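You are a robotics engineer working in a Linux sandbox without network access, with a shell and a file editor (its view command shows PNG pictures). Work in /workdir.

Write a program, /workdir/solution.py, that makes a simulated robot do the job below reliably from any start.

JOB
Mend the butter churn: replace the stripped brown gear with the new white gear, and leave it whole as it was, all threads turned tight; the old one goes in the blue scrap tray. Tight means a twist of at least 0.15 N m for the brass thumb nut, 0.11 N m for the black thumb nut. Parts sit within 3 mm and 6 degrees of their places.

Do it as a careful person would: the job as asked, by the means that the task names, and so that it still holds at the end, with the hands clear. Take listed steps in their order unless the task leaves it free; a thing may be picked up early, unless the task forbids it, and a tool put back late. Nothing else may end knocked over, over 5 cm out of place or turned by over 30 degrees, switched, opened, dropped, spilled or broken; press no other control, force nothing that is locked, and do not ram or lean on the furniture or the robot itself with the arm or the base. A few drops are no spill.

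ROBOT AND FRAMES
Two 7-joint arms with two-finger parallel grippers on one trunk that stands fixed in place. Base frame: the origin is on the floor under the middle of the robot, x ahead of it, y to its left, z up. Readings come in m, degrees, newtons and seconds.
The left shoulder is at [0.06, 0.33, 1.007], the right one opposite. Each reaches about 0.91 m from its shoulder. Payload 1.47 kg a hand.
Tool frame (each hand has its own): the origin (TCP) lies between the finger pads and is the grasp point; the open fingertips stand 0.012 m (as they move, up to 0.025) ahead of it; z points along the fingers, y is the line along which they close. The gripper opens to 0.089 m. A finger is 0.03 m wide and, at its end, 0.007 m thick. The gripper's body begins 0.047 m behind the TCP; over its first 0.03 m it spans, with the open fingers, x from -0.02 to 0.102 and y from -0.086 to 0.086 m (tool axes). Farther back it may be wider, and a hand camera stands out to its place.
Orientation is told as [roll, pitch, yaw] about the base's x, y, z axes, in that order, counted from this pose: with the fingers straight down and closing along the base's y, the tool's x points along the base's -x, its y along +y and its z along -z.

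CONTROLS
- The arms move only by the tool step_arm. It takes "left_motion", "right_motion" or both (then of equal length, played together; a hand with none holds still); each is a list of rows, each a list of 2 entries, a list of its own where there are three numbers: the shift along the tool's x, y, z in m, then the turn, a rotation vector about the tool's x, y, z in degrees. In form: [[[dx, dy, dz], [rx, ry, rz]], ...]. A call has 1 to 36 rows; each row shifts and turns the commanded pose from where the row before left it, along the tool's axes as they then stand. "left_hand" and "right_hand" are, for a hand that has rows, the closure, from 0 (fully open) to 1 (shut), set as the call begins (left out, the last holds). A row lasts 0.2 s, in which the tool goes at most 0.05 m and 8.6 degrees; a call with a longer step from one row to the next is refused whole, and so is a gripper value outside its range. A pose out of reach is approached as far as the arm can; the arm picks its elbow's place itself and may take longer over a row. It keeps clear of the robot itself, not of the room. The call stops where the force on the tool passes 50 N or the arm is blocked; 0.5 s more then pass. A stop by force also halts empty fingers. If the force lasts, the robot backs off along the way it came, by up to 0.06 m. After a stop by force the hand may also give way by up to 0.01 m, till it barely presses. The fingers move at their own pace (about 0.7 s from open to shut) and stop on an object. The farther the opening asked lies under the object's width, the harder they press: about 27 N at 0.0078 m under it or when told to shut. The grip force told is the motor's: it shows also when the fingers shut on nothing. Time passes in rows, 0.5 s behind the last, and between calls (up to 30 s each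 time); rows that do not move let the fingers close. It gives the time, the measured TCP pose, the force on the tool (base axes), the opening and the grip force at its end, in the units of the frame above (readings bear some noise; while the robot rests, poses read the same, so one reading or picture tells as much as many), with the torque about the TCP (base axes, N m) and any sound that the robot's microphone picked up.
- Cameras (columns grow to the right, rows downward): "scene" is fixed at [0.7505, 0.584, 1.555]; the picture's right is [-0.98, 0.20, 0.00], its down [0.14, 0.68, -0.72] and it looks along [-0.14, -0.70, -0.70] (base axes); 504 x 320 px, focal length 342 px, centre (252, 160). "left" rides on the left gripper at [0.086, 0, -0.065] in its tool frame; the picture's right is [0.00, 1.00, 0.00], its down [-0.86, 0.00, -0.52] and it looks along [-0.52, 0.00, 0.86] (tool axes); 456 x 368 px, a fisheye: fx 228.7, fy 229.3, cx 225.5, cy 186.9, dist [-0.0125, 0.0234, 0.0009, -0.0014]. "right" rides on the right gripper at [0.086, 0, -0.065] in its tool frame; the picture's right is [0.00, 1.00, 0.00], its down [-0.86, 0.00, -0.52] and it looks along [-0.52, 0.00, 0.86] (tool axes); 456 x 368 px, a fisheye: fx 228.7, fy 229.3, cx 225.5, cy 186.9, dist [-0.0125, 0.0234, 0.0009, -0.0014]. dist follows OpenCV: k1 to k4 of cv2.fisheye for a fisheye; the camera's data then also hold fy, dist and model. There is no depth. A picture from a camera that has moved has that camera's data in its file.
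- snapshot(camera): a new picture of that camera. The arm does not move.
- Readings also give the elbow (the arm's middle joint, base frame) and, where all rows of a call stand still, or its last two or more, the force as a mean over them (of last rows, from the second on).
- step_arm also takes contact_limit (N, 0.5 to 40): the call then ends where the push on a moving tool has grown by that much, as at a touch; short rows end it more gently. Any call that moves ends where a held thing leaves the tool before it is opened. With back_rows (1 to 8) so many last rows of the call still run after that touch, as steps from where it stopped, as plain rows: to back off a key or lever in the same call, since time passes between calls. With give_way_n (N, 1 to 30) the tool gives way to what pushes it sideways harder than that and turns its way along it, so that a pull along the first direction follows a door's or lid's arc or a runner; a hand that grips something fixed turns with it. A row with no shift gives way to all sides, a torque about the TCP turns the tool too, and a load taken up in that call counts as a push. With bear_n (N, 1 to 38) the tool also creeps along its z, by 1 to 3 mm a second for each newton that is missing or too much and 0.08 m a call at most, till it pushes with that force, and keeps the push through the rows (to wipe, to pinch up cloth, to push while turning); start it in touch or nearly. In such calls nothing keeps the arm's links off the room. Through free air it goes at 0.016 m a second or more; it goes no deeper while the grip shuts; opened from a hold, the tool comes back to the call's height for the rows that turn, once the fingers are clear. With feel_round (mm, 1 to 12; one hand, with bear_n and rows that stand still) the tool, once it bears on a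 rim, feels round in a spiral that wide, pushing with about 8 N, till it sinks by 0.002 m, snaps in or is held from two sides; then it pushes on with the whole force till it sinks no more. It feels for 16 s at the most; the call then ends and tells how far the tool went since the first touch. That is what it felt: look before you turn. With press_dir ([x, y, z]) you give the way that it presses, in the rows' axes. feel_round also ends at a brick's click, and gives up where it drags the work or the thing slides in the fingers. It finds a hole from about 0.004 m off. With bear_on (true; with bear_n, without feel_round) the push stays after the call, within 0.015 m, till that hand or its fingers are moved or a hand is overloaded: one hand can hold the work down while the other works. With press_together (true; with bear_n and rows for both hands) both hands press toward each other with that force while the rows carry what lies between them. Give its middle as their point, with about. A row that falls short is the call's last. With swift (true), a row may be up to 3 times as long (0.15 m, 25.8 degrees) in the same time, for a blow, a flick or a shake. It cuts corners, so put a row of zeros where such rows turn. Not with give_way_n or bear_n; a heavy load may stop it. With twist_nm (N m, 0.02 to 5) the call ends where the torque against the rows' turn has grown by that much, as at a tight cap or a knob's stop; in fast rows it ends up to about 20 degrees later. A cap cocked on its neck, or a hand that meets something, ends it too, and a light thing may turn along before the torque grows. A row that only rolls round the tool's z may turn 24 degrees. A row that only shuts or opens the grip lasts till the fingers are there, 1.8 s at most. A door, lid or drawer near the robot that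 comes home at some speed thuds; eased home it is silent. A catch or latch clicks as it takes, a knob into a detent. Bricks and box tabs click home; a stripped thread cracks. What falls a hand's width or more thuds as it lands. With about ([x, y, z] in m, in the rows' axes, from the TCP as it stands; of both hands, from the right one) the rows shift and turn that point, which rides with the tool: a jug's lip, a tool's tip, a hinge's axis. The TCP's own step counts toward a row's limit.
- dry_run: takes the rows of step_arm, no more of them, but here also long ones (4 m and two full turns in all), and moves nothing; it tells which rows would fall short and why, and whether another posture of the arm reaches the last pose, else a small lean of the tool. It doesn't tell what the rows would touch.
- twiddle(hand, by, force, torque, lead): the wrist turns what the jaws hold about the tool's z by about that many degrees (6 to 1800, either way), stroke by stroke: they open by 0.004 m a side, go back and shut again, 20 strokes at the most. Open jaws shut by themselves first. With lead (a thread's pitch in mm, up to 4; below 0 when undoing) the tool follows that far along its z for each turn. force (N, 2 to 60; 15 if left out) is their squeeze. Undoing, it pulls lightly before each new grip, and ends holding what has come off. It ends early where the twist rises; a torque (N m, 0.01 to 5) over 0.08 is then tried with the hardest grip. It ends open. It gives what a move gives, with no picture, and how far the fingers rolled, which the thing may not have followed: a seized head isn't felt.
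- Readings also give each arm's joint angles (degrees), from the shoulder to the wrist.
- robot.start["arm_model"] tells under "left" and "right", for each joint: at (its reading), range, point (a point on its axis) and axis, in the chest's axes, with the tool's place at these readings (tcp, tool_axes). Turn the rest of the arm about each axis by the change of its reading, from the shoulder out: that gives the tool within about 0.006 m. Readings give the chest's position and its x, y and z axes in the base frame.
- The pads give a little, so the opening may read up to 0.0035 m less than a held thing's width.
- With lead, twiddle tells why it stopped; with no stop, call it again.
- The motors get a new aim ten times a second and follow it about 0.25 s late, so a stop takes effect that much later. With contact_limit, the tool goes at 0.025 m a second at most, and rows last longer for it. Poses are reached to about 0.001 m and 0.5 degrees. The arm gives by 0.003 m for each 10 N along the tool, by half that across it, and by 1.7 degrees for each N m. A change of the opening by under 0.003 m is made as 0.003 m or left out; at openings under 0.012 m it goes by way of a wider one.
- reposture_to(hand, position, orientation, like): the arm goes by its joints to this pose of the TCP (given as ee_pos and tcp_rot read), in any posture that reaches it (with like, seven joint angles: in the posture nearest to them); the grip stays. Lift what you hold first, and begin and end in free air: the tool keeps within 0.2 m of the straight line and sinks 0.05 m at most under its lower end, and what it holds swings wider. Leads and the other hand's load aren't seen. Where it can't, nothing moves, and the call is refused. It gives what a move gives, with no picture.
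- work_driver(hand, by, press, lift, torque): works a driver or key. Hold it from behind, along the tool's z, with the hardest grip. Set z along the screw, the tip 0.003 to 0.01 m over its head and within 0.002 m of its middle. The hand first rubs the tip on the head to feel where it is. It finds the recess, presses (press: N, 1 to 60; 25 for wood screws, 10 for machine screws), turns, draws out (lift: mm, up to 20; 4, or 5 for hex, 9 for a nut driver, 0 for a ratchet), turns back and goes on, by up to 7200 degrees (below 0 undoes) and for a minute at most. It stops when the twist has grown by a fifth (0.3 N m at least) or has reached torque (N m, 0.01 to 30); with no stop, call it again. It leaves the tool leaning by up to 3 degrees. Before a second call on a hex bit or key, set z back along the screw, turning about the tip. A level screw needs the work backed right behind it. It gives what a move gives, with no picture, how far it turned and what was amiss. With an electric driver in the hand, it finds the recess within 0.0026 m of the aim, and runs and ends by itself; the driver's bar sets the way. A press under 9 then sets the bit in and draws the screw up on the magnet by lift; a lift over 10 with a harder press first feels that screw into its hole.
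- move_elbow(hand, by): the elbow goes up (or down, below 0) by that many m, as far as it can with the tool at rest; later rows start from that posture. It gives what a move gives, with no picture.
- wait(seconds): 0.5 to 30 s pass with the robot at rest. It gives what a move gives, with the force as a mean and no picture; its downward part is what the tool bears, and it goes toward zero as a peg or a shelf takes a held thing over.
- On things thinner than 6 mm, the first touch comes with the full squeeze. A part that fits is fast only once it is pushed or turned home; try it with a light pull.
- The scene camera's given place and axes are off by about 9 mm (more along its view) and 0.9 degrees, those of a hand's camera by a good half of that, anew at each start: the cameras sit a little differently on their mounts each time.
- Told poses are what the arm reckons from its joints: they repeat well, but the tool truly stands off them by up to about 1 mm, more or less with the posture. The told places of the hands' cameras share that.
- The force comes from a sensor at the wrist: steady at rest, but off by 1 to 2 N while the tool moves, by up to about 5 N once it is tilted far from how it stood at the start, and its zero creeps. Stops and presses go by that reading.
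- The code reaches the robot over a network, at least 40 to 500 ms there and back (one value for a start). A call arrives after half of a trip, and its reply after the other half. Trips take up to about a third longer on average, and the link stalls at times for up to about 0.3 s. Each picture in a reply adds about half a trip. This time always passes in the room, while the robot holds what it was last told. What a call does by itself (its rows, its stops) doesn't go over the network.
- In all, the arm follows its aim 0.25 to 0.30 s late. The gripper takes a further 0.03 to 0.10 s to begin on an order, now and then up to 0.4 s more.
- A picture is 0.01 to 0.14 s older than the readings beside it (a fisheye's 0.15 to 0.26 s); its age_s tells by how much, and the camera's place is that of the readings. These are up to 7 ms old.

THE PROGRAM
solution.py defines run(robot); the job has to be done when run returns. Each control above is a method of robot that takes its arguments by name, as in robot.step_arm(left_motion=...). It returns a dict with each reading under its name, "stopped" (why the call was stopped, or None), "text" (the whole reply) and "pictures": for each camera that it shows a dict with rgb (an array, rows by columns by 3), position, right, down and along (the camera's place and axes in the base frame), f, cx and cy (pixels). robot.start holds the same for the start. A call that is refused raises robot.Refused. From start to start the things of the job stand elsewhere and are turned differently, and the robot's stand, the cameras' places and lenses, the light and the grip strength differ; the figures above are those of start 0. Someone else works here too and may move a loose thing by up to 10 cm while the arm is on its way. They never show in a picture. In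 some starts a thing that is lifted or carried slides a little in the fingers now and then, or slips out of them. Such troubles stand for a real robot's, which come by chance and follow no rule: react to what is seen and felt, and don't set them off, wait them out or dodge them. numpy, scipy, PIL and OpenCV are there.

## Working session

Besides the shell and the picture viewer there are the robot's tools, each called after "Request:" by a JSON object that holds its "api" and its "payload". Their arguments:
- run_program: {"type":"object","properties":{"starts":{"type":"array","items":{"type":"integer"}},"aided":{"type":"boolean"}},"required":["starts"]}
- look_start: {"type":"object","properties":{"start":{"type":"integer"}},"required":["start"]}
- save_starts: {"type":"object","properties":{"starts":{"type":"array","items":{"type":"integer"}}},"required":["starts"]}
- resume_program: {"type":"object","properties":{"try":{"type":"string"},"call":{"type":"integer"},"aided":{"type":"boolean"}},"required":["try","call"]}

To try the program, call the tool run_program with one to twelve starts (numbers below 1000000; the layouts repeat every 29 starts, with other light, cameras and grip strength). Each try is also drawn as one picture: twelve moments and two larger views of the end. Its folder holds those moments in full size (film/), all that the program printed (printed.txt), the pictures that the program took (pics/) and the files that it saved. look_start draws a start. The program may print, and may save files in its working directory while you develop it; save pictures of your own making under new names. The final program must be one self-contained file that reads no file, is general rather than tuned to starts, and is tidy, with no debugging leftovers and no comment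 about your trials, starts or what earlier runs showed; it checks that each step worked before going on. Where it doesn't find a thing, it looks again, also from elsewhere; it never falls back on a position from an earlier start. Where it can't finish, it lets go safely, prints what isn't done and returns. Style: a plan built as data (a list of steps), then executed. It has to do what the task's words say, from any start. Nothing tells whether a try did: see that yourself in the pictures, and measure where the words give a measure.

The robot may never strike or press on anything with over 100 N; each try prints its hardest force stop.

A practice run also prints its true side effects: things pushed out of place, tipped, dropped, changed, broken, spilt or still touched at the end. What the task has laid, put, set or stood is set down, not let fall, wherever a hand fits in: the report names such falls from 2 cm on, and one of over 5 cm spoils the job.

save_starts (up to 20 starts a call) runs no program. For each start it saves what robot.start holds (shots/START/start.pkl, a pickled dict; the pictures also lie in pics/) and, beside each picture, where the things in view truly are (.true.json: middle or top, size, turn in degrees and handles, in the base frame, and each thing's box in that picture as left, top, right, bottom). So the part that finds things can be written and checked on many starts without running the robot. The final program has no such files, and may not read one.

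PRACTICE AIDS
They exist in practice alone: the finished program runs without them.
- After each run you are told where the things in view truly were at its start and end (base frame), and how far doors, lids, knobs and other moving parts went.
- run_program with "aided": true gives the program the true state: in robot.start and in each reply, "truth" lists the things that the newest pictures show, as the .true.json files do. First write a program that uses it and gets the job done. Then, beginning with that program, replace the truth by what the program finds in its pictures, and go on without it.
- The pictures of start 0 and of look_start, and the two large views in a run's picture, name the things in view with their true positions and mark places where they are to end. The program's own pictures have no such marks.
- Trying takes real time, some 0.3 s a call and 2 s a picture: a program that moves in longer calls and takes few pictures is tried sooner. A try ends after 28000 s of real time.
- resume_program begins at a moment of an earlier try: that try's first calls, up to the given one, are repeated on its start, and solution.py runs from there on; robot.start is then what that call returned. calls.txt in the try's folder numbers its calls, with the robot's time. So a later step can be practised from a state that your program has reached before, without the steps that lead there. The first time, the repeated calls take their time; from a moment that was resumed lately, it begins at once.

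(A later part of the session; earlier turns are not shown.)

Request:
{"api": "run_program", "payload": {"starts": [60,61,62,63,64,65], "aided": true}}

```text
start 60: the program ran to its end; ended at 417 s after 198 calls; force stops 0; side effects: none; picture: runs/028_start60/film.png
truly, at the start (base frame, m): butter churn middle [0.741, -0.33, 0.855], turned -142.0 degrees; new white gear middle [0.888, -0.11, 0.77], turned -100.0 degrees; gear cover middle [0.71, -0.354, 0.917], turned -142.0 degrees; churn crank middle [0.666, -0.389, 0.963], turned -142.0 degrees; brass thumb nut middle [0.74, -0.331, 0.929], turned -142.0 degrees; black thumb nut middle [0.691, -0.37, 0.969], turned -142.0 degrees; stripped brown gear middle [0.691, -0.37, 0.93], turned -142.0 degrees; churn scrap top [0.644, 0.11, 0.744], turned -56.0 degrees
truly, at the end (base frame, m): butter churn middle [0.742, -0.331, 0.855], turned -144.0 degrees; new white gear middle [0.69, -0.369, 0.93], turned -114.0 degrees; gear cover middle [0.682, -0.594, 0.745], turned -126.0 degrees; churn crank middle [0.591, -0.637, 0.762], turned -127.0 degrees; brass thumb nut middle [0.629, -0.516, 0.747], turned 4.0 degrees; black thumb nut middle [0.688, -0.523, 0.748], turned 49.0 degrees; stripped brown gear middle [0.646, 0.111, 0.774], turned -91.0 degrees; churn scrap top [0.644, 0.11, 0.744], turned -56.0 degrees; butter churn leaflet middle [1.023, -0.368, 0.873], turned -91.0 degrees
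Trouble at 'fit the cover': the cover has slipped out of the right hand
Not done: fit the cover; screw on the brass nut; fit the crank; screw on the black nut; take the hands away

start 61: the program ran to its end; ended at 366 s after 160 calls; force stops 0; side effects: churn worn gear is still touched; picture: runs/028_start61/film.png
truly, at the start (base frame, m): butter churn middle [0.603, -0.122, 0.855], turned -67.0 degrees; new white gear middle [0.754, -0.137, 0.77], turned 127.0 degrees; gear cover middle [0.619, -0.159, 0.917], turned -67.0 degrees; churn crank middle [0.641, -0.211, 0.963], turned -67.0 degrees; brass thumb nut middle [0.604, -0.124, 0.929], turned -67.0 degrees; black thumb nut middle [0.628, -0.182, 0.969], turned -67.0 degrees; stripped brown gear middle [0.628, -0.182, 0.93], turned -67.0 degrees; churn scrap top [0.807, 0.214, 0.744], turned -118.0 degrees
truly, at the end (base frame, m): butter churn middle [0.599, -0.121, 0.855], turned -64.0 degrees; new white gear middle [0.754, -0.137, 0.77], turned 127.0 degrees; gear cover middle [0.67, -0.46, 0.745], turned 160.0 degrees; churn crank middle [0.654, -0.361, 0.762], turned -170.0 degrees; brass thumb nut middle [0.583, -0.431, 0.747], turned 147.0 degrees; black thumb nut middle [0.58, -0.325, 0.748], turned 134.0 degrees; stripped brown gear middle [0.739, 0.224, 0.891], turned -29.0 degrees; churn scrap top [0.807, 0.214, 0.744], turned -118.0 degrees; blue scrap tray middle [0.807, 0.214, 0.751], turned -118.0 degrees
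Trouble at 'put the brown gear in the tray': the left hand can't get to the tray
Not done: put the brown gear in the tray; fit the white gear; stand the churn where it stood; fit the cover; screw on the brass nut; fit the crank; screw on the black nut; take the hands away

start 62: the program ran to its end; ended at 307 s after 134 calls; force stops 0; side effects: none; picture: runs/028_start62/film.png
truly, at the start (base frame, m): butter churn middle [0.669, -0.22, 0.855], turned -89.0 degrees; new white gear middle [0.802, 0.001, 0.77], turned -166.0 degrees; gear cover middle [0.669, -0.26, 0.917], turned -89.0 degrees; churn crank middle [0.669, -0.316, 0.963], turned -89.0 degrees; brass thumb nut middle [0.669, -0.222, 0.929], turned -89.0 degrees; black thumb nut middle [0.669, -0.285, 0.969], turned -89.0 degrees; stripped brown gear middle [0.669, -0.285, 0.93], turned -89.0 degrees; churn scrap top [0.706, 0.305, 0.744], turned -90.0 degrees
truly, at the end (base frame, m): butter churn middle [0.663, -0.213, 0.855], turned -82.0 degrees; new white gear middle [0.802, 0.001, 0.77], turned -166.0 degrees; gear cover middle [0.667, -0.253, 0.917], turned -83.0 degrees; churn crank middle [0.598, 0.003, 0.762], turned -149.0 degrees; brass thumb nut middle [0.764, -0.377, 0.747], turned 58.0 degrees; black thumb nut middle [0.578, -0.368, 0.748], turned 121.0 degrees; stripped brown gear middle [0.672, -0.277, 0.93], turned -81.0 degrees; churn scrap top [0.706, 0.305, 0.744], turned -90.0 degrees; butter churn leaflet middle [0.983, -0.097, 0.873], turned -88.0 degrees
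Trouble at 'take off the cover': the cover has slipped out of the right hand
Not done: take off the cover; put the brown gear in the tray; fit the white gear; stand the churn where it stood; fit the cover; screw on the brass nut; fit the crank; screw on the black nut; take the hands away

start 63: the program crashed; ended at 351 s after 153 calls; force stops 0; side effects: none; picture: runs/028_start63/film.png
truly, at the start (base frame, m): butter churn middle [0.688, -0.193, 0.855], turned -127.0 degrees; new white gear middle [0.849, -0.252, 0.77], turned -127.0 degrees; gear cover middle [0.664, -0.224, 0.917], turned -127.0 degrees; churn crank middle [0.631, -0.27, 0.963], turned -127.0 degrees; brass thumb nut middle [0.687, -0.194, 0.929], turned -127.0 degrees; black thumb nut middle [0.649, -0.244, 0.969], turned -127.0 degrees; stripped brown gear middle [0.649, -0.244, 0.93], turned -127.0 degrees; churn scrap top [0.74, 0.189, 0.744], turned -98.0 degrees
truly, at the end (base frame, m): butter churn middle [0.685, -0.192, 0.855], turned -125.0 degrees; new white gear middle [0.849, -0.252, 0.77], turned -127.0 degrees; gear cover middle [0.67, -0.535, 0.745], turned 150.0 degrees; churn crank middle [0.698, -0.454, 0.762], turned 170.0 degrees; brass thumb nut middle [0.731, -0.386, 0.747], turned 66.0 degrees; black thumb nut middle [0.641, -0.396, 0.748], turned 71.0 degrees; stripped brown gear middle [0.641, 0.034, 0.77], turned -102.0 degrees; churn scrap top [0.74, 0.189, 0.744], turned -98.0 degrees; blue scrap tray middle [0.74, 0.189, 0.751], turned -98.0 degrees; wheelie bin lid middle [0.864, 0.65, 0.859], turned to -0.0 degrees (shut 0.0, open 110.0)
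truly, parts that move: wheelie bin lid turns from 0 (shut) to 110 (open) degrees: -0 at the start, -0 to -0 on the way, -0 at the end
Traceback (most recent call last):
  File "solution.py", line 1353, in run
    _run(spy)
    ~~~~^^^^^
  File "solution.py", line 1296, in run
    step(job, *arguments)
    ~~~~^^^^^^^^^^^^^^^^^
  File "solution.py", line 1367, in _f
    return getattr(Job, step.__name__)(job, *a)
           ~~~~~~~~~~~~~~~~~~~~~~~~~~~^^^^^^^^^
  File "solution.py", line 1099, in scrap
    self.pick(ways[0], gear)
    ~~~~~~~~~^^^^^^^^^^^^^^^
  File "solution.py", line 975, in pick
    self.calibrate(hand, self.tray)
    ~~~~~~~~~~~~~~^^^^^^^^^^^^^^^^^
  File "solution.py", line 895, in calibrate
    views.append(self.locate(hand, thing, hand.outward(thing.place) + turn, height))
                 ~~~~~~~~~~~^^^^^^^^^^^^^^^^^^^^^^^^^^^^^^^^^^^^^^^^^^^^^^^^^^^^^^^
  File "solution.py", line 879, in locate
    view = self.snap(hand)
  File "solution.py", line 801, in snap
    return View(self.robot.snapshot(camera=hand.side)["pictures"][hand.side], hand.mount, free_view(hand))
                ~~~~~~~~~~~~~~~~~~~^^^^^^^^^^^^^^^^^^
  File "solution.py", line 1333, in call
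    print(f"#{self.n} snap {len(_LOG) - 1} {'>'.join(who[-4:])}", *[f"[{t['name'].split()[-2][:5]}{t['name'].split()[-1][:1]} {t['centre']} {t['yaw']:.0f} {t['tilt']}]".replace(", ", " ") for t in _LOG[-1]["truth"] if "centre" in t])
                                                                                                                                             ~^^^^^^^
KeyError: 'yaw'

start 64: the program crashed; ended at 373 s after 153 calls; force stops 0; side effects: none; picture: runs/028_start64/film.png
truly, at the start (base frame, m): butter churn middle [0.699, -0.197, 0.855], turned -87.0 degrees; new white gear middle [0.675, 0.094, 0.77], turned -60.0 degrees; gear cover middle [0.701, -0.236, 0.917], turned -87.0 degrees; churn crank middle [0.704, -0.292, 0.963], turned -87.0 degrees; brass thumb nut middle [0.699, -0.198, 0.929], turned -87.0 degrees; black thumb nut middle [0.703, -0.261, 0.969], turned -87.0 degrees; stripped brown gear middle [0.703, -0.261, 0.93], turned -87.0 degrees; churn scrap top [0.752, 0.402, 0.744], turned -91.0 degrees
truly, at the end (base frame, m): butter churn middle [0.699, -0.196, 0.855], turned -86.0 degrees; new white gear middle [0.675, 0.094, 0.77], turned -60.0 degrees; gear cover middle [0.58, -0.026, 0.745], turned -150.0 degrees; churn crank middle [0.718, -0.355, 0.762], turned 151.0 degrees; brass thumb nut middle [0.566, -0.311, 0.747], turned 22.0 degrees; black thumb nut middle [0.595, -0.371, 0.748], turned 121.0 degrees; stripped brown gear middle [0.566, 0.14, 0.77], turned -52.0 degrees; churn scrap top [0.752, 0.402, 0.744], turned -91.0 degrees; blue scrap tray middle [0.752, 0.402, 0.751], turned -91.0 degrees; wheelie bin lid middle [0.813, 0.8, 0.859], turned to -0.0 degrees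 (shut 0.0, open 110.0)
truly, parts that move: wheelie bin lid turns from 0 (shut) to 110 (open) degrees: -0 at the start, -0 to -0 on the way, -0 at the end
Traceback (most recent call last):
  File "solution.py", line 1353, in run
    _run(spy)
    ~~~~^^^^^
  File "solution.py", line 1296, in run
    step(job, *arguments)
    ~~~~^^^^^^^^^^^^^^^^^
  File "solution.py", line 1367, in _f
    return getattr(Job, step.__name__)(job, *a)
           ~~~~~~~~~~~~~~~~~~~~~~~~~~~^^^^^^^^^
  File "solution.py", line 1099, in scrap
    self.pick(ways[0], gear)
    ~~~~~~~~~^^^^^^^^^^^^^^^
  File "solution.py", line 975, in pick
    self.calibrate(hand, self.tray)
    ~~~~~~~~~~~~~~^^^^^^^^^^^^^^^^^
  File "solution.py", line 895, in calibrate
    views.append(self.locate(hand, thing, hand.outward(thing.place) + turn, height))
                 ~~~~~~~~~~~^^^^^^^^^^^^^^^^^^^^^^^^^^^^^^^^^^^^^^^^^^^^^^^^^^^^^^^
  File "solution.py", line 879, in locate
    view = self.snap(hand)
  File "solution.py", line 801, in snap
    return View(self.robot.snapshot(camera=hand.side)["pictures"][hand.side], hand.mount, free_view(hand))
                ~~~~~~~~~~~~~~~~~~~^^^^^^^^^^^^^^^^^^
  File "solution.py", line 1333, in call
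    print(f"#{self.n} snap {len(_LOG) - 1} {'>'.join(who[-4:])}", *[f"[{t['name'].split()[-2][:5]}{t['name'].split()[-1][:1]} {t['centre']} {t['yaw']:.0f} {t['tilt']}]".replace(", ", " ") for t in _LOG[-1]["truth"] if "centre" in t])
                                                                                                                                             ~^^^^^^^
KeyError: 'yaw'

start 65: the program ran to its end; ended at 423 s after 177 calls; force stops 0; side effects: churn gear is still touched; picture: runs/028_start65/film.png
truly, at the start (base frame, m): butter churn middle [0.682, -0.209, 0.855], turned -72.0 degrees; new white gear middle [0.868, -0.076, 0.77], turned 40.0 degrees; gear cover middle [0.694, -0.246, 0.917], turned -72.0 degrees; churn crank middle [0.712, -0.3, 0.963], turned -72.0 degrees; brass thumb nut middle [0.682, -0.21, 0.929], turned -72.0 degrees; black thumb nut middle [0.702, -0.27, 0.969], turned -72.0 degrees; stripped brown gear middle [0.702, -0.27, 0.93], turned -72.0 degrees; churn scrap top [0.679, 0.186, 0.744], turned -117.0 degrees
truly, at the end (base frame, m): butter churn middle [0.667, -0.218, 0.855], turned -42.0 degrees; new white gear middle [0.868, -0.077, 0.794], turned 41.0 degrees; gear cover middle [0.656, 0.02, 0.745], turned -149.0 degrees; churn crank middle [0.699, -0.486, 0.762], turned 172.0 degrees; brass thumb nut middle [0.732, -0.414, 0.747], turned -177.0 degrees; black thumb nut middle [0.653, -0.414, 0.748], turned 127.0 degrees; stripped brown gear middle [0.679, 0.185, 0.774], turned -6.0 degrees; churn scrap top [0.679, 0.186, 0.744], turned -117.0 degrees; butter churn leaflet middle [1.056, -0.152, 0.873], turned -89.0 degrees; blue scrap tray middle [0.679,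 0.186, 0.751], turned -117.0 degrees
Trouble at 'fit the white gear': the right hand has no clear way
Not done: fit the white gear; stand the churn where it stood; fit the cover; screw on the brass nut; fit the crank; screw on the black nut; take the hands away
```

```bash
cd /workdir && ls && wc -l src/*.py && cat src/a_head.py src/b_things.py src/c_hand.py
```

```text
dev
pics
runs
shots
solution.py
src
start0
  121 src/a_head.py
  120 src/b_things.py
  197 src/c_hand.py
  157 src/d_vision.py
  164 src/e_room.py
  138 src/f_eyes.py
  364 src/g_job.py
   32 src/h_run.py
 1293 total
"""Mends the butter churn: takes it apart, swaps the gear and puts it together again.

Lengths are in m, angles in degrees.  A hand's pose is (x, y, z, yaw, lean x, lean y), where the lean
tells how far the fingers point away from straight down.  A thing's place is (x, y, z of its foot, yaw).
"""
from dataclasses import dataclass
from itertools import product

import cv2
import numpy as np
from scipy import ndimage
from scipy.optimize import least_squares
from scipy.spatial.transform import Rotation


class Trouble(Exception):
    """A step did not work."""


# ---------------------------------------------------------------- geometry

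FINGERS_DOWN = np.diag([-1.0, 1.0, -1.0])
UP = np.array([0.0, 0.0, 1.0])


def norm(v):
    return np.linalg.norm(v, axis=-1)


def unit(v):
    return v / np.maximum(norm(v), 1e-9)[..., None]


def dot(a, b):
    return np.sum(a * b, -1, keepdims=True)


def wrap(angle, period=360.0):
    return (angle + period / 2) % period - period / 2


def heading(yaw):
    a = np.radians(yaw)
    return np.stack([np.cos(a), np.sin(a), np.zeros_like(a)], -1)


def bearing(v):
    return np.degrees(np.arctan2(v[..., 1], v[..., 0]))


def turned(rotvec):
    return Rotation.from_rotvec(rotvec, degrees=True).as_matrix()


def yawed(yaw):
    return turned(np.multiply.outer(yaw, UP))


def axes_of(pose):
    """The tool's axes, as columns, at one pose or at many."""
    lean = np.stack([pose[..., 5], -pose[..., 4], np.zeros_like(pose[..., 4])], -1)
    return turned(lean) @ yawed(pose[..., 3]) @ FINGERS_DOWN


def pose_of(position, axes, near_yaw):
    z = axes[:, 2]
    lean = unit(z[:2]) * np.degrees(np.arctan2(norm(z[:2]), -z[2]))
    upright = turned([-lean[1], lean[0], 0.0]) @ axes @ FINGERS_DOWN
    return np.r_[position, near_yaw + wrap(bearing(upright[:, 0]) - near_yaw), lean]


def tool_pose(position, yaw, tilt=0.0):
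    """Poses with a level closing line; a tilt swings the fingers toward the camera's side."""
    yaw = np.asarray(yaw, float)
    lean = -np.asarray(tilt, float)[..., None] * heading(yaw)[..., :2]
    return np.concatenate([position, yaw[..., None], lean], -1)


def shifted(pose, dx=0.0, dy=0.0, dz=0.0, yaw=0.0):
    return pose + np.array([dx, dy, dz, yaw, 0.0, 0.0])


def point_of(place, x=0.0, z=0.0):
    """The point x along a thing's own axis and z over its foot."""
    return place[..., :3] + x * heading(place[..., 3]) + z * UP


def placed(points, place):
    """Points of a thing's frame in the base frame."""
    return points @ yawed(place[3]).T + place[:3]


def backed(poses, distance):
    """The poses drawn back along their fingers."""
    return poses - distance * np.concatenate([axes_of(poses)[..., 2], np.zeros_like(poses[..., :3])], -1)


def grid(low, high, cell, z=0.0):
    x, y = (np.arange(a, b, cell) for a, b in zip(low[:2], high[:2]))
    return np.stack(np.broadcast_arrays(x[:, None], y[None], z), -1)


def ramp(value, low, high):
    return np.clip((value - low) / (high - low), 0, 1)


def sampled(poses, step, turn):
    """Poses along the straight legs between the given ones, without the first."""
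    out = []
    for a, b in zip(poses, poses[1:]):
        angle = np.hypot(b[3] - a[3], norm(b[4:] - a[4:]))
        count = int(np.ceil(max(norm(b[:3] - a[:3]) / step, angle / turn, 1e-6)))
        out += [a + (b - a) * (i + 1) / count for i in range(count)]
    return np.array(out)


def tips_ahead(opening):
    """How far the fingertips stand ahead of the TCP."""
    return float(np.interp(opening, [0.0, 0.022, 0.036, 0.06, 0.089], [0.0247, 0.025, 0.0243, 0.0212, 0.0126]))


# ---------------------------------------------------------------- the things of the job


@dataclass(frozen=True)
class Solid:
    """An upright prism with rounded corners; its middle lies x along the thing's own axis."""
    x: float
    length: float
    width: float
    corner: float
    bottom: float
    top: float

    def outline(self, spacing):
        """Points round its outline, and their outward normals."""
        a, b, r = self.length / 2 - self.corner, self.width / 2 - self.corner, self.corner
        corners = np.array([(a, -b, 0), (a, b, 0), (-a, b, 0), (-a, -b, 0), (a, -b, 0)])
        points, normals = [], []
        for k, (start, end) in enumerate(zip(corners, corners[1:])):
            side, arc = (int(np.ceil(length / spacing - 1e-6)) for length in (norm(end - start), np.pi / 2 * r))
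            points += [start + (end - start) * (i + 0.5) / side for i in range(side)] + [end] * arc
            normals += [90.0 * k] * side + [90.0 * (k + (i + 0.5) / arc) for i in range(arc)]
        normals = heading(np.array(normals))
        return np.array(points) + r * normals + [self.x, 0.0, 0.0], normals

    def shell(self, spacing):
        ring = self.outline(spacing)[0]
        return np.vstack([ring + self.bottom * UP, ring + self.top * UP])

    def distance(self, points):
        """Signed distance of points that are given in the thing's frame."""
        x = np.abs(points[..., 0] - self.x) - self.length / 2 + self.corner
        y = np.abs(points[..., 1]) - self.width / 2 + self.corner
        flat = np.hypot(np.maximum(x, 0), np.maximum(y, 0)) + np.minimum(np.maximum(x, y), 0) - self.corner
        high = np.maximum(points[..., 2] - self.top, self.bottom - points[..., 2])
        return np.hypot(np.maximum(flat, 0), np.maximum(high, 0)) + np.minimum(np.maximum(flat, high), 0)


def cylinder(diameter, bottom, top, x=0.0):
    return Solid(x, diameter, diameter, diameter / 2, bottom, top)


@dataclass(frozen=True)
class Mark:
    """A coloured piece of a thing, as the cameras see it."""
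    solid: Solid
    colour: str
    weight: float = 1.0     # its part in the thing's score; below 0 where the colour is missing
    edge: str = "solid"     # the edge that stands out: all the "solid", its "far" side, its "top" face, or none


@dataclass(eq=False)
class Thing:
    name: str
    solids: tuple
    marks: tuple
    round: bool = False
    width: float = 0.0      # between the fingers, which take it round its own origin
    grip_z: float = 0.0     # height of the TCP over its foot
    seat: tuple = ()        # x and z of its foot on the churn
    lift: float = 0.0       # how far it rises from its seat till it is free
    pitch: float = 0.0
    tight: float = 0.0
    where: str = "churn"    # or "table", "hand", "tray"
    place: np.ndarray = None

    @property
    def height(self):
        return max(solid.top for solid in self.solids)

    @property
    def tall(self):
        return self.height > 2 * self.radius

    @property
    def radius(self):
        return max(abs(solid.x) + solid.length / 2 for solid in self.solids)

    def shell(self, spacing):
        return np.vstack([solid.shell(spacing) for solid in self.solids])

    def distance(self, points):
        points = (points - self.place[:3]) @ yawed(self.place[3])
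        return np.min([solid.distance(points) for solid in self.solids], 0)


STUD_X, POST_X = -0.0315, 0.0315
JAR, LID = Solid(0.0, 0.116, 0.116, 0.025, 0.0, 0.135), cylinder(0.098, 0.135, 0.154)
HOUSING = Solid(0.0075, 0.108, 0.058, 0.011, 0.154, 0.172)
COVERED = Solid(0.0075, 0.108, 0.058, 0.011, 0.172, 0.182)
HANDLE = Solid(-0.092, 0.07, 0.018, 0.0, 0.15, 0.168)
STUD, POST = cylinder(0.005, 0.182, 0.191, STUD_X), cylinder(0.006, 0.172, 0.230, POST_X)
TRAY, TRAY_FLOOR = Solid(0.0, 0.11, 0.09, 0.014, 0.0, 0.022), 0.004
DISC, SHAFT = cylinder(0.047, 0.0, 0.008), cylinder(0.0205, 0.008, 0.045)
SQUARE = Solid(0.0, 0.014, 0.014, 0.0, 0.045, 0.060)
COVER = Solid(0.0, 0.108, 0.058, 0.011, 0.0, 0.010)
HUB, ARM = cylinder(0.03, 0.0, 0.016), Solid(0.036, 0.042, 0.014, 0.0, 0.0, 0.006)
KNOB = cylinder(0.02, 0.012, 0.042, 0.067)
BRASS, BLACK = cylinder(0.024, 0.0, 0.015), cylinder(0.025, 0.0, 0.016)


def make_things():
    gear = dict(solids=(DISC, SHAFT, SQUARE), round=True, width=0.0205, grip_z=0.046, seat=(POST_X, 0.160), lift=0.070)
    bore = Mark(cylinder(0.0093, SQUARE.top, SQUARE.top), "black", 0.0, "top")
    nut = dict(round=True, grip_z=0.028, lift=0.009)
    things = [
        Thing("churn", (JAR, LID, HOUSING, HANDLE, STUD, POST), (), width=0.058, grip_z=0.184, where="table"),
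        Thing("tray", (TRAY,), (Mark(TRAY, "blue"),), where="table"),
        Thing("white gear", marks=(Mark(DISC, "grey"), bore), where="table", **gear),
        Thing("brown gear", marks=(Mark(DISC, "amber"), bore), **gear),
        Thing("cover", (COVER,), (Mark(COVER, "red"), Mark(cylinder(0.016, 0.0, 0.005, 0.024), "red", -0.2, "")),
              width=0.058, grip_z=0.0235, seat=(HOUSING.x, HOUSING.top), lift=0.058),
        Thing("crank", (HUB, ARM, KNOB), (Mark(HUB, "grey", 0.5, "top"), Mark(ARM, "grey", 0.3, "top"),
                                          Mark(KNOB, "amber", 0.4)),
              width=0.03, grip_z=0.028, seat=(POST_X, 0.205), lift=0.025),
        Thing("brass nut", (BRASS,), (Mark(BRASS, "brass"),), width=0.024, seat=(STUD_X, 0.182),
              pitch=0.0008, tight=0.15, **nut),
        Thing("black nut", (BLACK,), (Mark(BLACK, "black"),), width=0.025, seat=(POST_X, 0.221),
              pitch=0.001, tight=0.11, **nut)]
    return {thing.name: thing for thing in things}
# ---------------------------------------------------------------- a hand and its arm

FULL_OPENING = 0.0888
STILL = [[0.0, 0.0, 0.0], [0.0, 0.0, 0.0]]
CAMERA_AT = np.array([0.086, 0.0, -0.065])
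WRIST_RANGE = 155.0
NO_LOAD = np.zeros((0, 4))


def load_of(thing, place, pose):
    """Small balls, in the tool's axes, round a thing that is held at this pose."""
    points = (placed(thing.shell(0.012), place) - pose[:3]) @ axes_of(pose)
    return np.c_[points, np.full(len(points), 0.001)]


class Hand:
    """Moves one hand, keeps track of its commanded pose and knows the arm's shape."""

    def __init__(self, robot, side):
        self.robot, self.side, self.reply = robot, side, robot.start
        self.sign = 1.0 if side == "left" else -1.0
        self.model = robot.start["arm_model"][side]
        self.chest = np.array(robot.start["chest position"])
        points, tcp = np.array(self.model["point"]), np.array(self.model["tcp"])
        self.shoulder = points[0] + self.chest
        self.upper, self.fore = norm(points[3] - points[0]), norm(points[4] - points[3])
        self.length = float((tcp - points[4]) @ np.array(self.model["tool_axes"][2]))
        self.offset = np.sqrt(norm(tcp - points[4]) ** 2 - self.length ** 2)
        self.rest = tool_pose(np.r_[self.shoulder[:2] + [0.33, -0.05 * self.sign], self.shoulder[2] + 0.12], 180.0)
        self.aim = self.rest.copy()
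        self.aim = self.pose
        self.mount, self.calibrated = np.zeros(7), False
        self.held, self.hold, self.way, self.load = None, None, None, NO_LOAD

    def reading(self, name):
        return np.array(self.reply[f"{self.side}_{name}"], float)

    @property
    def pose(self):
        axes = Rotation.from_euler("xyz", self.reading("tcp_rot"), degrees=True).as_matrix() @ FINGERS_DOWN
        return pose_of(self.reading("ee_pos"), axes, self.aim[3])

    @property
    def opening(self):
        return float(self.reading("gripper_width"))

    def outward(self, position):
        """The yaw at which the wrist is in the middle of its range, with the camera facing the robot."""
        return 180.0 + bearing(position[..., :3] - self.shoulder)

    def wrist_yaw(self, position, yaw):
        middle = self.outward(position)
        return middle + wrap(yaw - middle)

    def take(self, thing, way):
        """Notes where in the hand a thing lies, from its place and the hand's pose."""
        pose = self.pose
        self.held, self.way, thing.where = thing, way, "hand"
        self.hold = np.r_[(thing.place[:3] - pose[:3]) @ yawed(pose[3]), thing.place[3] - pose[3]]
        self.load = load_of(thing, thing.place, pose)

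    def give_up(self, where):
        """Notes that the held thing is now elsewhere, at the place where the hand has it."""
        self.held.place, self.held.where = self.held_place, where
        self.held, self.load = None, NO_LOAD

    @property
    def held_place(self):
        pose = self.pose
        return np.r_[placed(self.hold[:3], pose), pose[3] + self.hold[3]]

    def pose_for(self, place, yaw):
        """The pose, at a yaw of the hand, that brings the held thing's foot to a place."""
        return tool_pose(place[:3] - yawed(yaw) @ self.hold[:3], yaw, self.way.tilt)

    def play(self, rows, opening=None, **options):
        if opening is not None:
            options[f"{self.side}_hand"] = float(np.clip(1 - opening / FULL_OPENING, 0, 1))
        self.reply = self.robot.step_arm(**{f"{self.side}_motion": rows}, **options)
        return self.reply["stopped"]

    def move(self, *poses, step=0.035, turn=8.0, settle=0, opening=None, **options):
        """Goes through the poses; tells why it stopped, if it did.  Rows are cut to the robot's resolution."""
        targets = sampled([self.aim, *poses], step, turn)
        for first in range(0, len(targets), 32):
            chunk, rows = targets[first:first + 32], []
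            start, position, axes = self.aim, self.aim[:3], axes_of(self.aim)
            for target in chunk:
                shift = np.round(axes.T @ (target[:3] - position), 4)
                rotvec = np.round(Rotation.from_matrix(axes.T @ axes_of(target)).as_rotvec(degrees=True), 1)
                position, axes = position + axes @ shift, axes @ turned(rotvec)
                rows.append([shift.tolist(), rotvec.tolist()])
            last = first + 32 >= len(targets)
            stopped = self.play(rows + [STILL] * (settle if last else 0), opening, **options)
            self.aim = pose_of(position, axes, chunk[-1][3])
            if stopped:
                self.resume_from(np.vstack([start, chunk]))
                return stopped
            if last and not options:
                error = self.pose - self.aim
                astray = norm(error[:3]) > 0.003 or norm(error[3:]) > 1.5
                self.aim = self.aim + error * (1.0 if astray else 0.3 if settle else 0.0)
        return None

    def resume_from(self, path):
        """After a stop the commanded pose lies on the path as far as the tool got, or is the measured one."""
        path = sampled(list(path), 0.0002, 1.0)
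        self.aim = path[np.argmin(norm(path[:, :3] - self.reading("ee_pos")))]
        if "row's line" not in self.reply["text"] or norm(self.aim[:3] - self.pose[:3]) > 0.003:
            self.aim = self.pose

    def feel(self, dz, force, step=0.003):
        """Goes up or down slowly; tells whether it met something."""
        return bool(self.move(shifted(self.aim, dz=dz), step=step, contact_limit=force))

    def grip(self, opening):
        self.play([STILL], opening)
        return self.opening

    def shut_gently(self):
        """Shuts the fingers while the hand gives way to what they close on."""
        self.play([STILL] * 6, 0.0, give_way_n=1)
        self.aim = self.pose

    def roll(self, yaw, rate=23.0, opening=None, **options):
        """Rolls the upright hand to a yaw, after the fingers have had time to move; tells whether it stopped."""
        count = int(np.ceil(abs(yaw - self.aim[3]) / rate)) or 1
        turns = np.diff(np.round(np.linspace(0, self.aim[3] - yaw, count + 1), 1))
        rows = [[[0.0, 0.0, 0.0], [0.0, 0.0, float(turn)]] for turn in turns]
        before = self.reading("joint angles")[6]
        stopped = self.play([STILL] * (0 if opening is None else 4) + rows, opening, **options)
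        if stopped or options:
            self.aim = shifted(self.aim, yaw=self.sign * (self.reading("joint angles")[6] - before))
            self.aim = self.pose
        else:
            self.aim = shifted(self.aim, yaw=-turns.sum())
        return bool(stopped)

    def tool_at(self, joints):
        """The tool's position and axes at these joint angles."""
        position, axes = np.array(self.model["tcp"]), np.array(self.model["tool_axes"]).T
        for angle, at, point, axis in list(zip(joints, *(self.model[k] for k in ("at", "point", "axis"))))[::-1]:
            turn = turned(unit(np.array(axis)) * (angle - at))
            position, axes = turn @ (position - point) + point, turn @ axes
        return position + self.chest, axes

    def straighten(self):
        """Goes to the rest pose with the elbow up, in the plane of shoulder and wrist."""
        def miss(joints):
            position, axes = self.tool_at(joints)
            twist = Rotation.from_matrix(axes.T @ axes_of(self.rest)).as_rotvec()
            return np.r_[position - self.rest[:3], 0.2 * twist, 1e-3 * joints[2]]

        joints = least_squares(miss, [0.0, -10.0, 0.0, 110.0, 0.0, 80.0, 0.0]).x
        self.reply = self.robot.reposture_to(hand=self.side, position=self.rest[:3].tolist(),
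                                             orientation=[0.0, 0.0, 180.0], like=joints.tolist())
        self.aim = self.rest.copy()
        if norm(self.pose[:3] - self.rest[:3]) > 0.01:
            self.aim = self.pose
            raise Trouble(f"the {self.side} arm did not get to its rest pose")

    def limbs(self, poses):
        """For many poses: how much reach is to spare, the wrist, the forearm's way and the wrist's outer side."""
        z = axes_of(poses)[:, :, 2]
        flange = poses[:, :3] - self.length * z
        forearm, side = unit(flange - self.shoulder) - 0.25 * UP, unit(np.cross(UP, flange - self.shoulder))
        for _ in range(4):
            hinge = np.cross(forearm, z)
            hinge = unit(hinge * np.sign(dot(hinge, side)) + 0.15 * (side - z * dot(side, z)))
            wrist = flange - self.offset * np.cross(z, hinge)
            span = norm(wrist - self.shoulder)
            line = (wrist - self.shoulder) / span[:, None]
            cosine = (self.fore ** 2 + span ** 2 - self.upper ** 2) / (2 * self.fore * span)
            dip = (np.arccos(np.clip(cosine, -1, 1)) + 0.22)[:, None]
            forearm = line * np.cos(dip) - unit(UP - line * line[:, 2:]) * np.sin(dip)
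        awkward = (dot(hinge, side)[:, 0] < 0.5) | (np.abs(poses[:, 3] - self.outward(poses)) > WRIST_RANGE + 10)
        return np.where(awkward, -1.0, self.upper + self.fore - span), wrist, forearm, self.sign * hinge

    def spheres(self, poses, opening, load):
        """For many poses: the reach to spare and balls that enclose arm, hand and load (in tool axes)."""
        spare, wrist, forearm, outer = self.limbs(poses)
        tip, half = tips_ahead(opening), opening / 2
        balls = [(0.093, 0, -0.075, 0.026), (0.06, 0, -0.105, 0.015), (-0.045, 0, -0.11, 0.027),
                 (0, 0, -0.17, 0.045), (0, 0, -0.21, 0.045), (0, 0, -0.25, 0.045), *load]
        for s in (1, -1):
            balls += [(x, s * (half + 0.004), tip - back, 0.008) for x in (-0.008, 0.008) for back in (0.008, 0.026)]
            balls += [(0, s * (half + 0.016), -0.03, 0.018), (0, s * (0.046 + half / 2), -0.058, 0.018),
                      (0, s * 0.02, -0.08, 0.036), (0, s * 0.015, -0.12, 0.04)]
        balls = np.array(balls, float)
        centres = poses[:, None, :3] + np.einsum("nij,kj->nki", axes_of(poses), balls[:, :3])
        arm = np.array([(0, -0.015, 0.048), (0, 0.06, 0.043), (0.06, 0.065, 0.04), (0.12, 0.035, 0.043),
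                        (0.18, 0, 0.046), (0.25, 0, 0.05), (0.32, 0, 0.055)])
        limbs = wrist[:, None] - arm[:, :1] * forearm[:, None] + arm[:, 1:2] * outer[:, None]
        link = (wrist + poses[:, :3] - 0.18 * axes_of(poses)[:, :, 2])[:, None] / 2
        return spare, np.concatenate([centres, limbs, link], 1), np.r_[balls[:, 3], arm[:, 2], 0.045]
```

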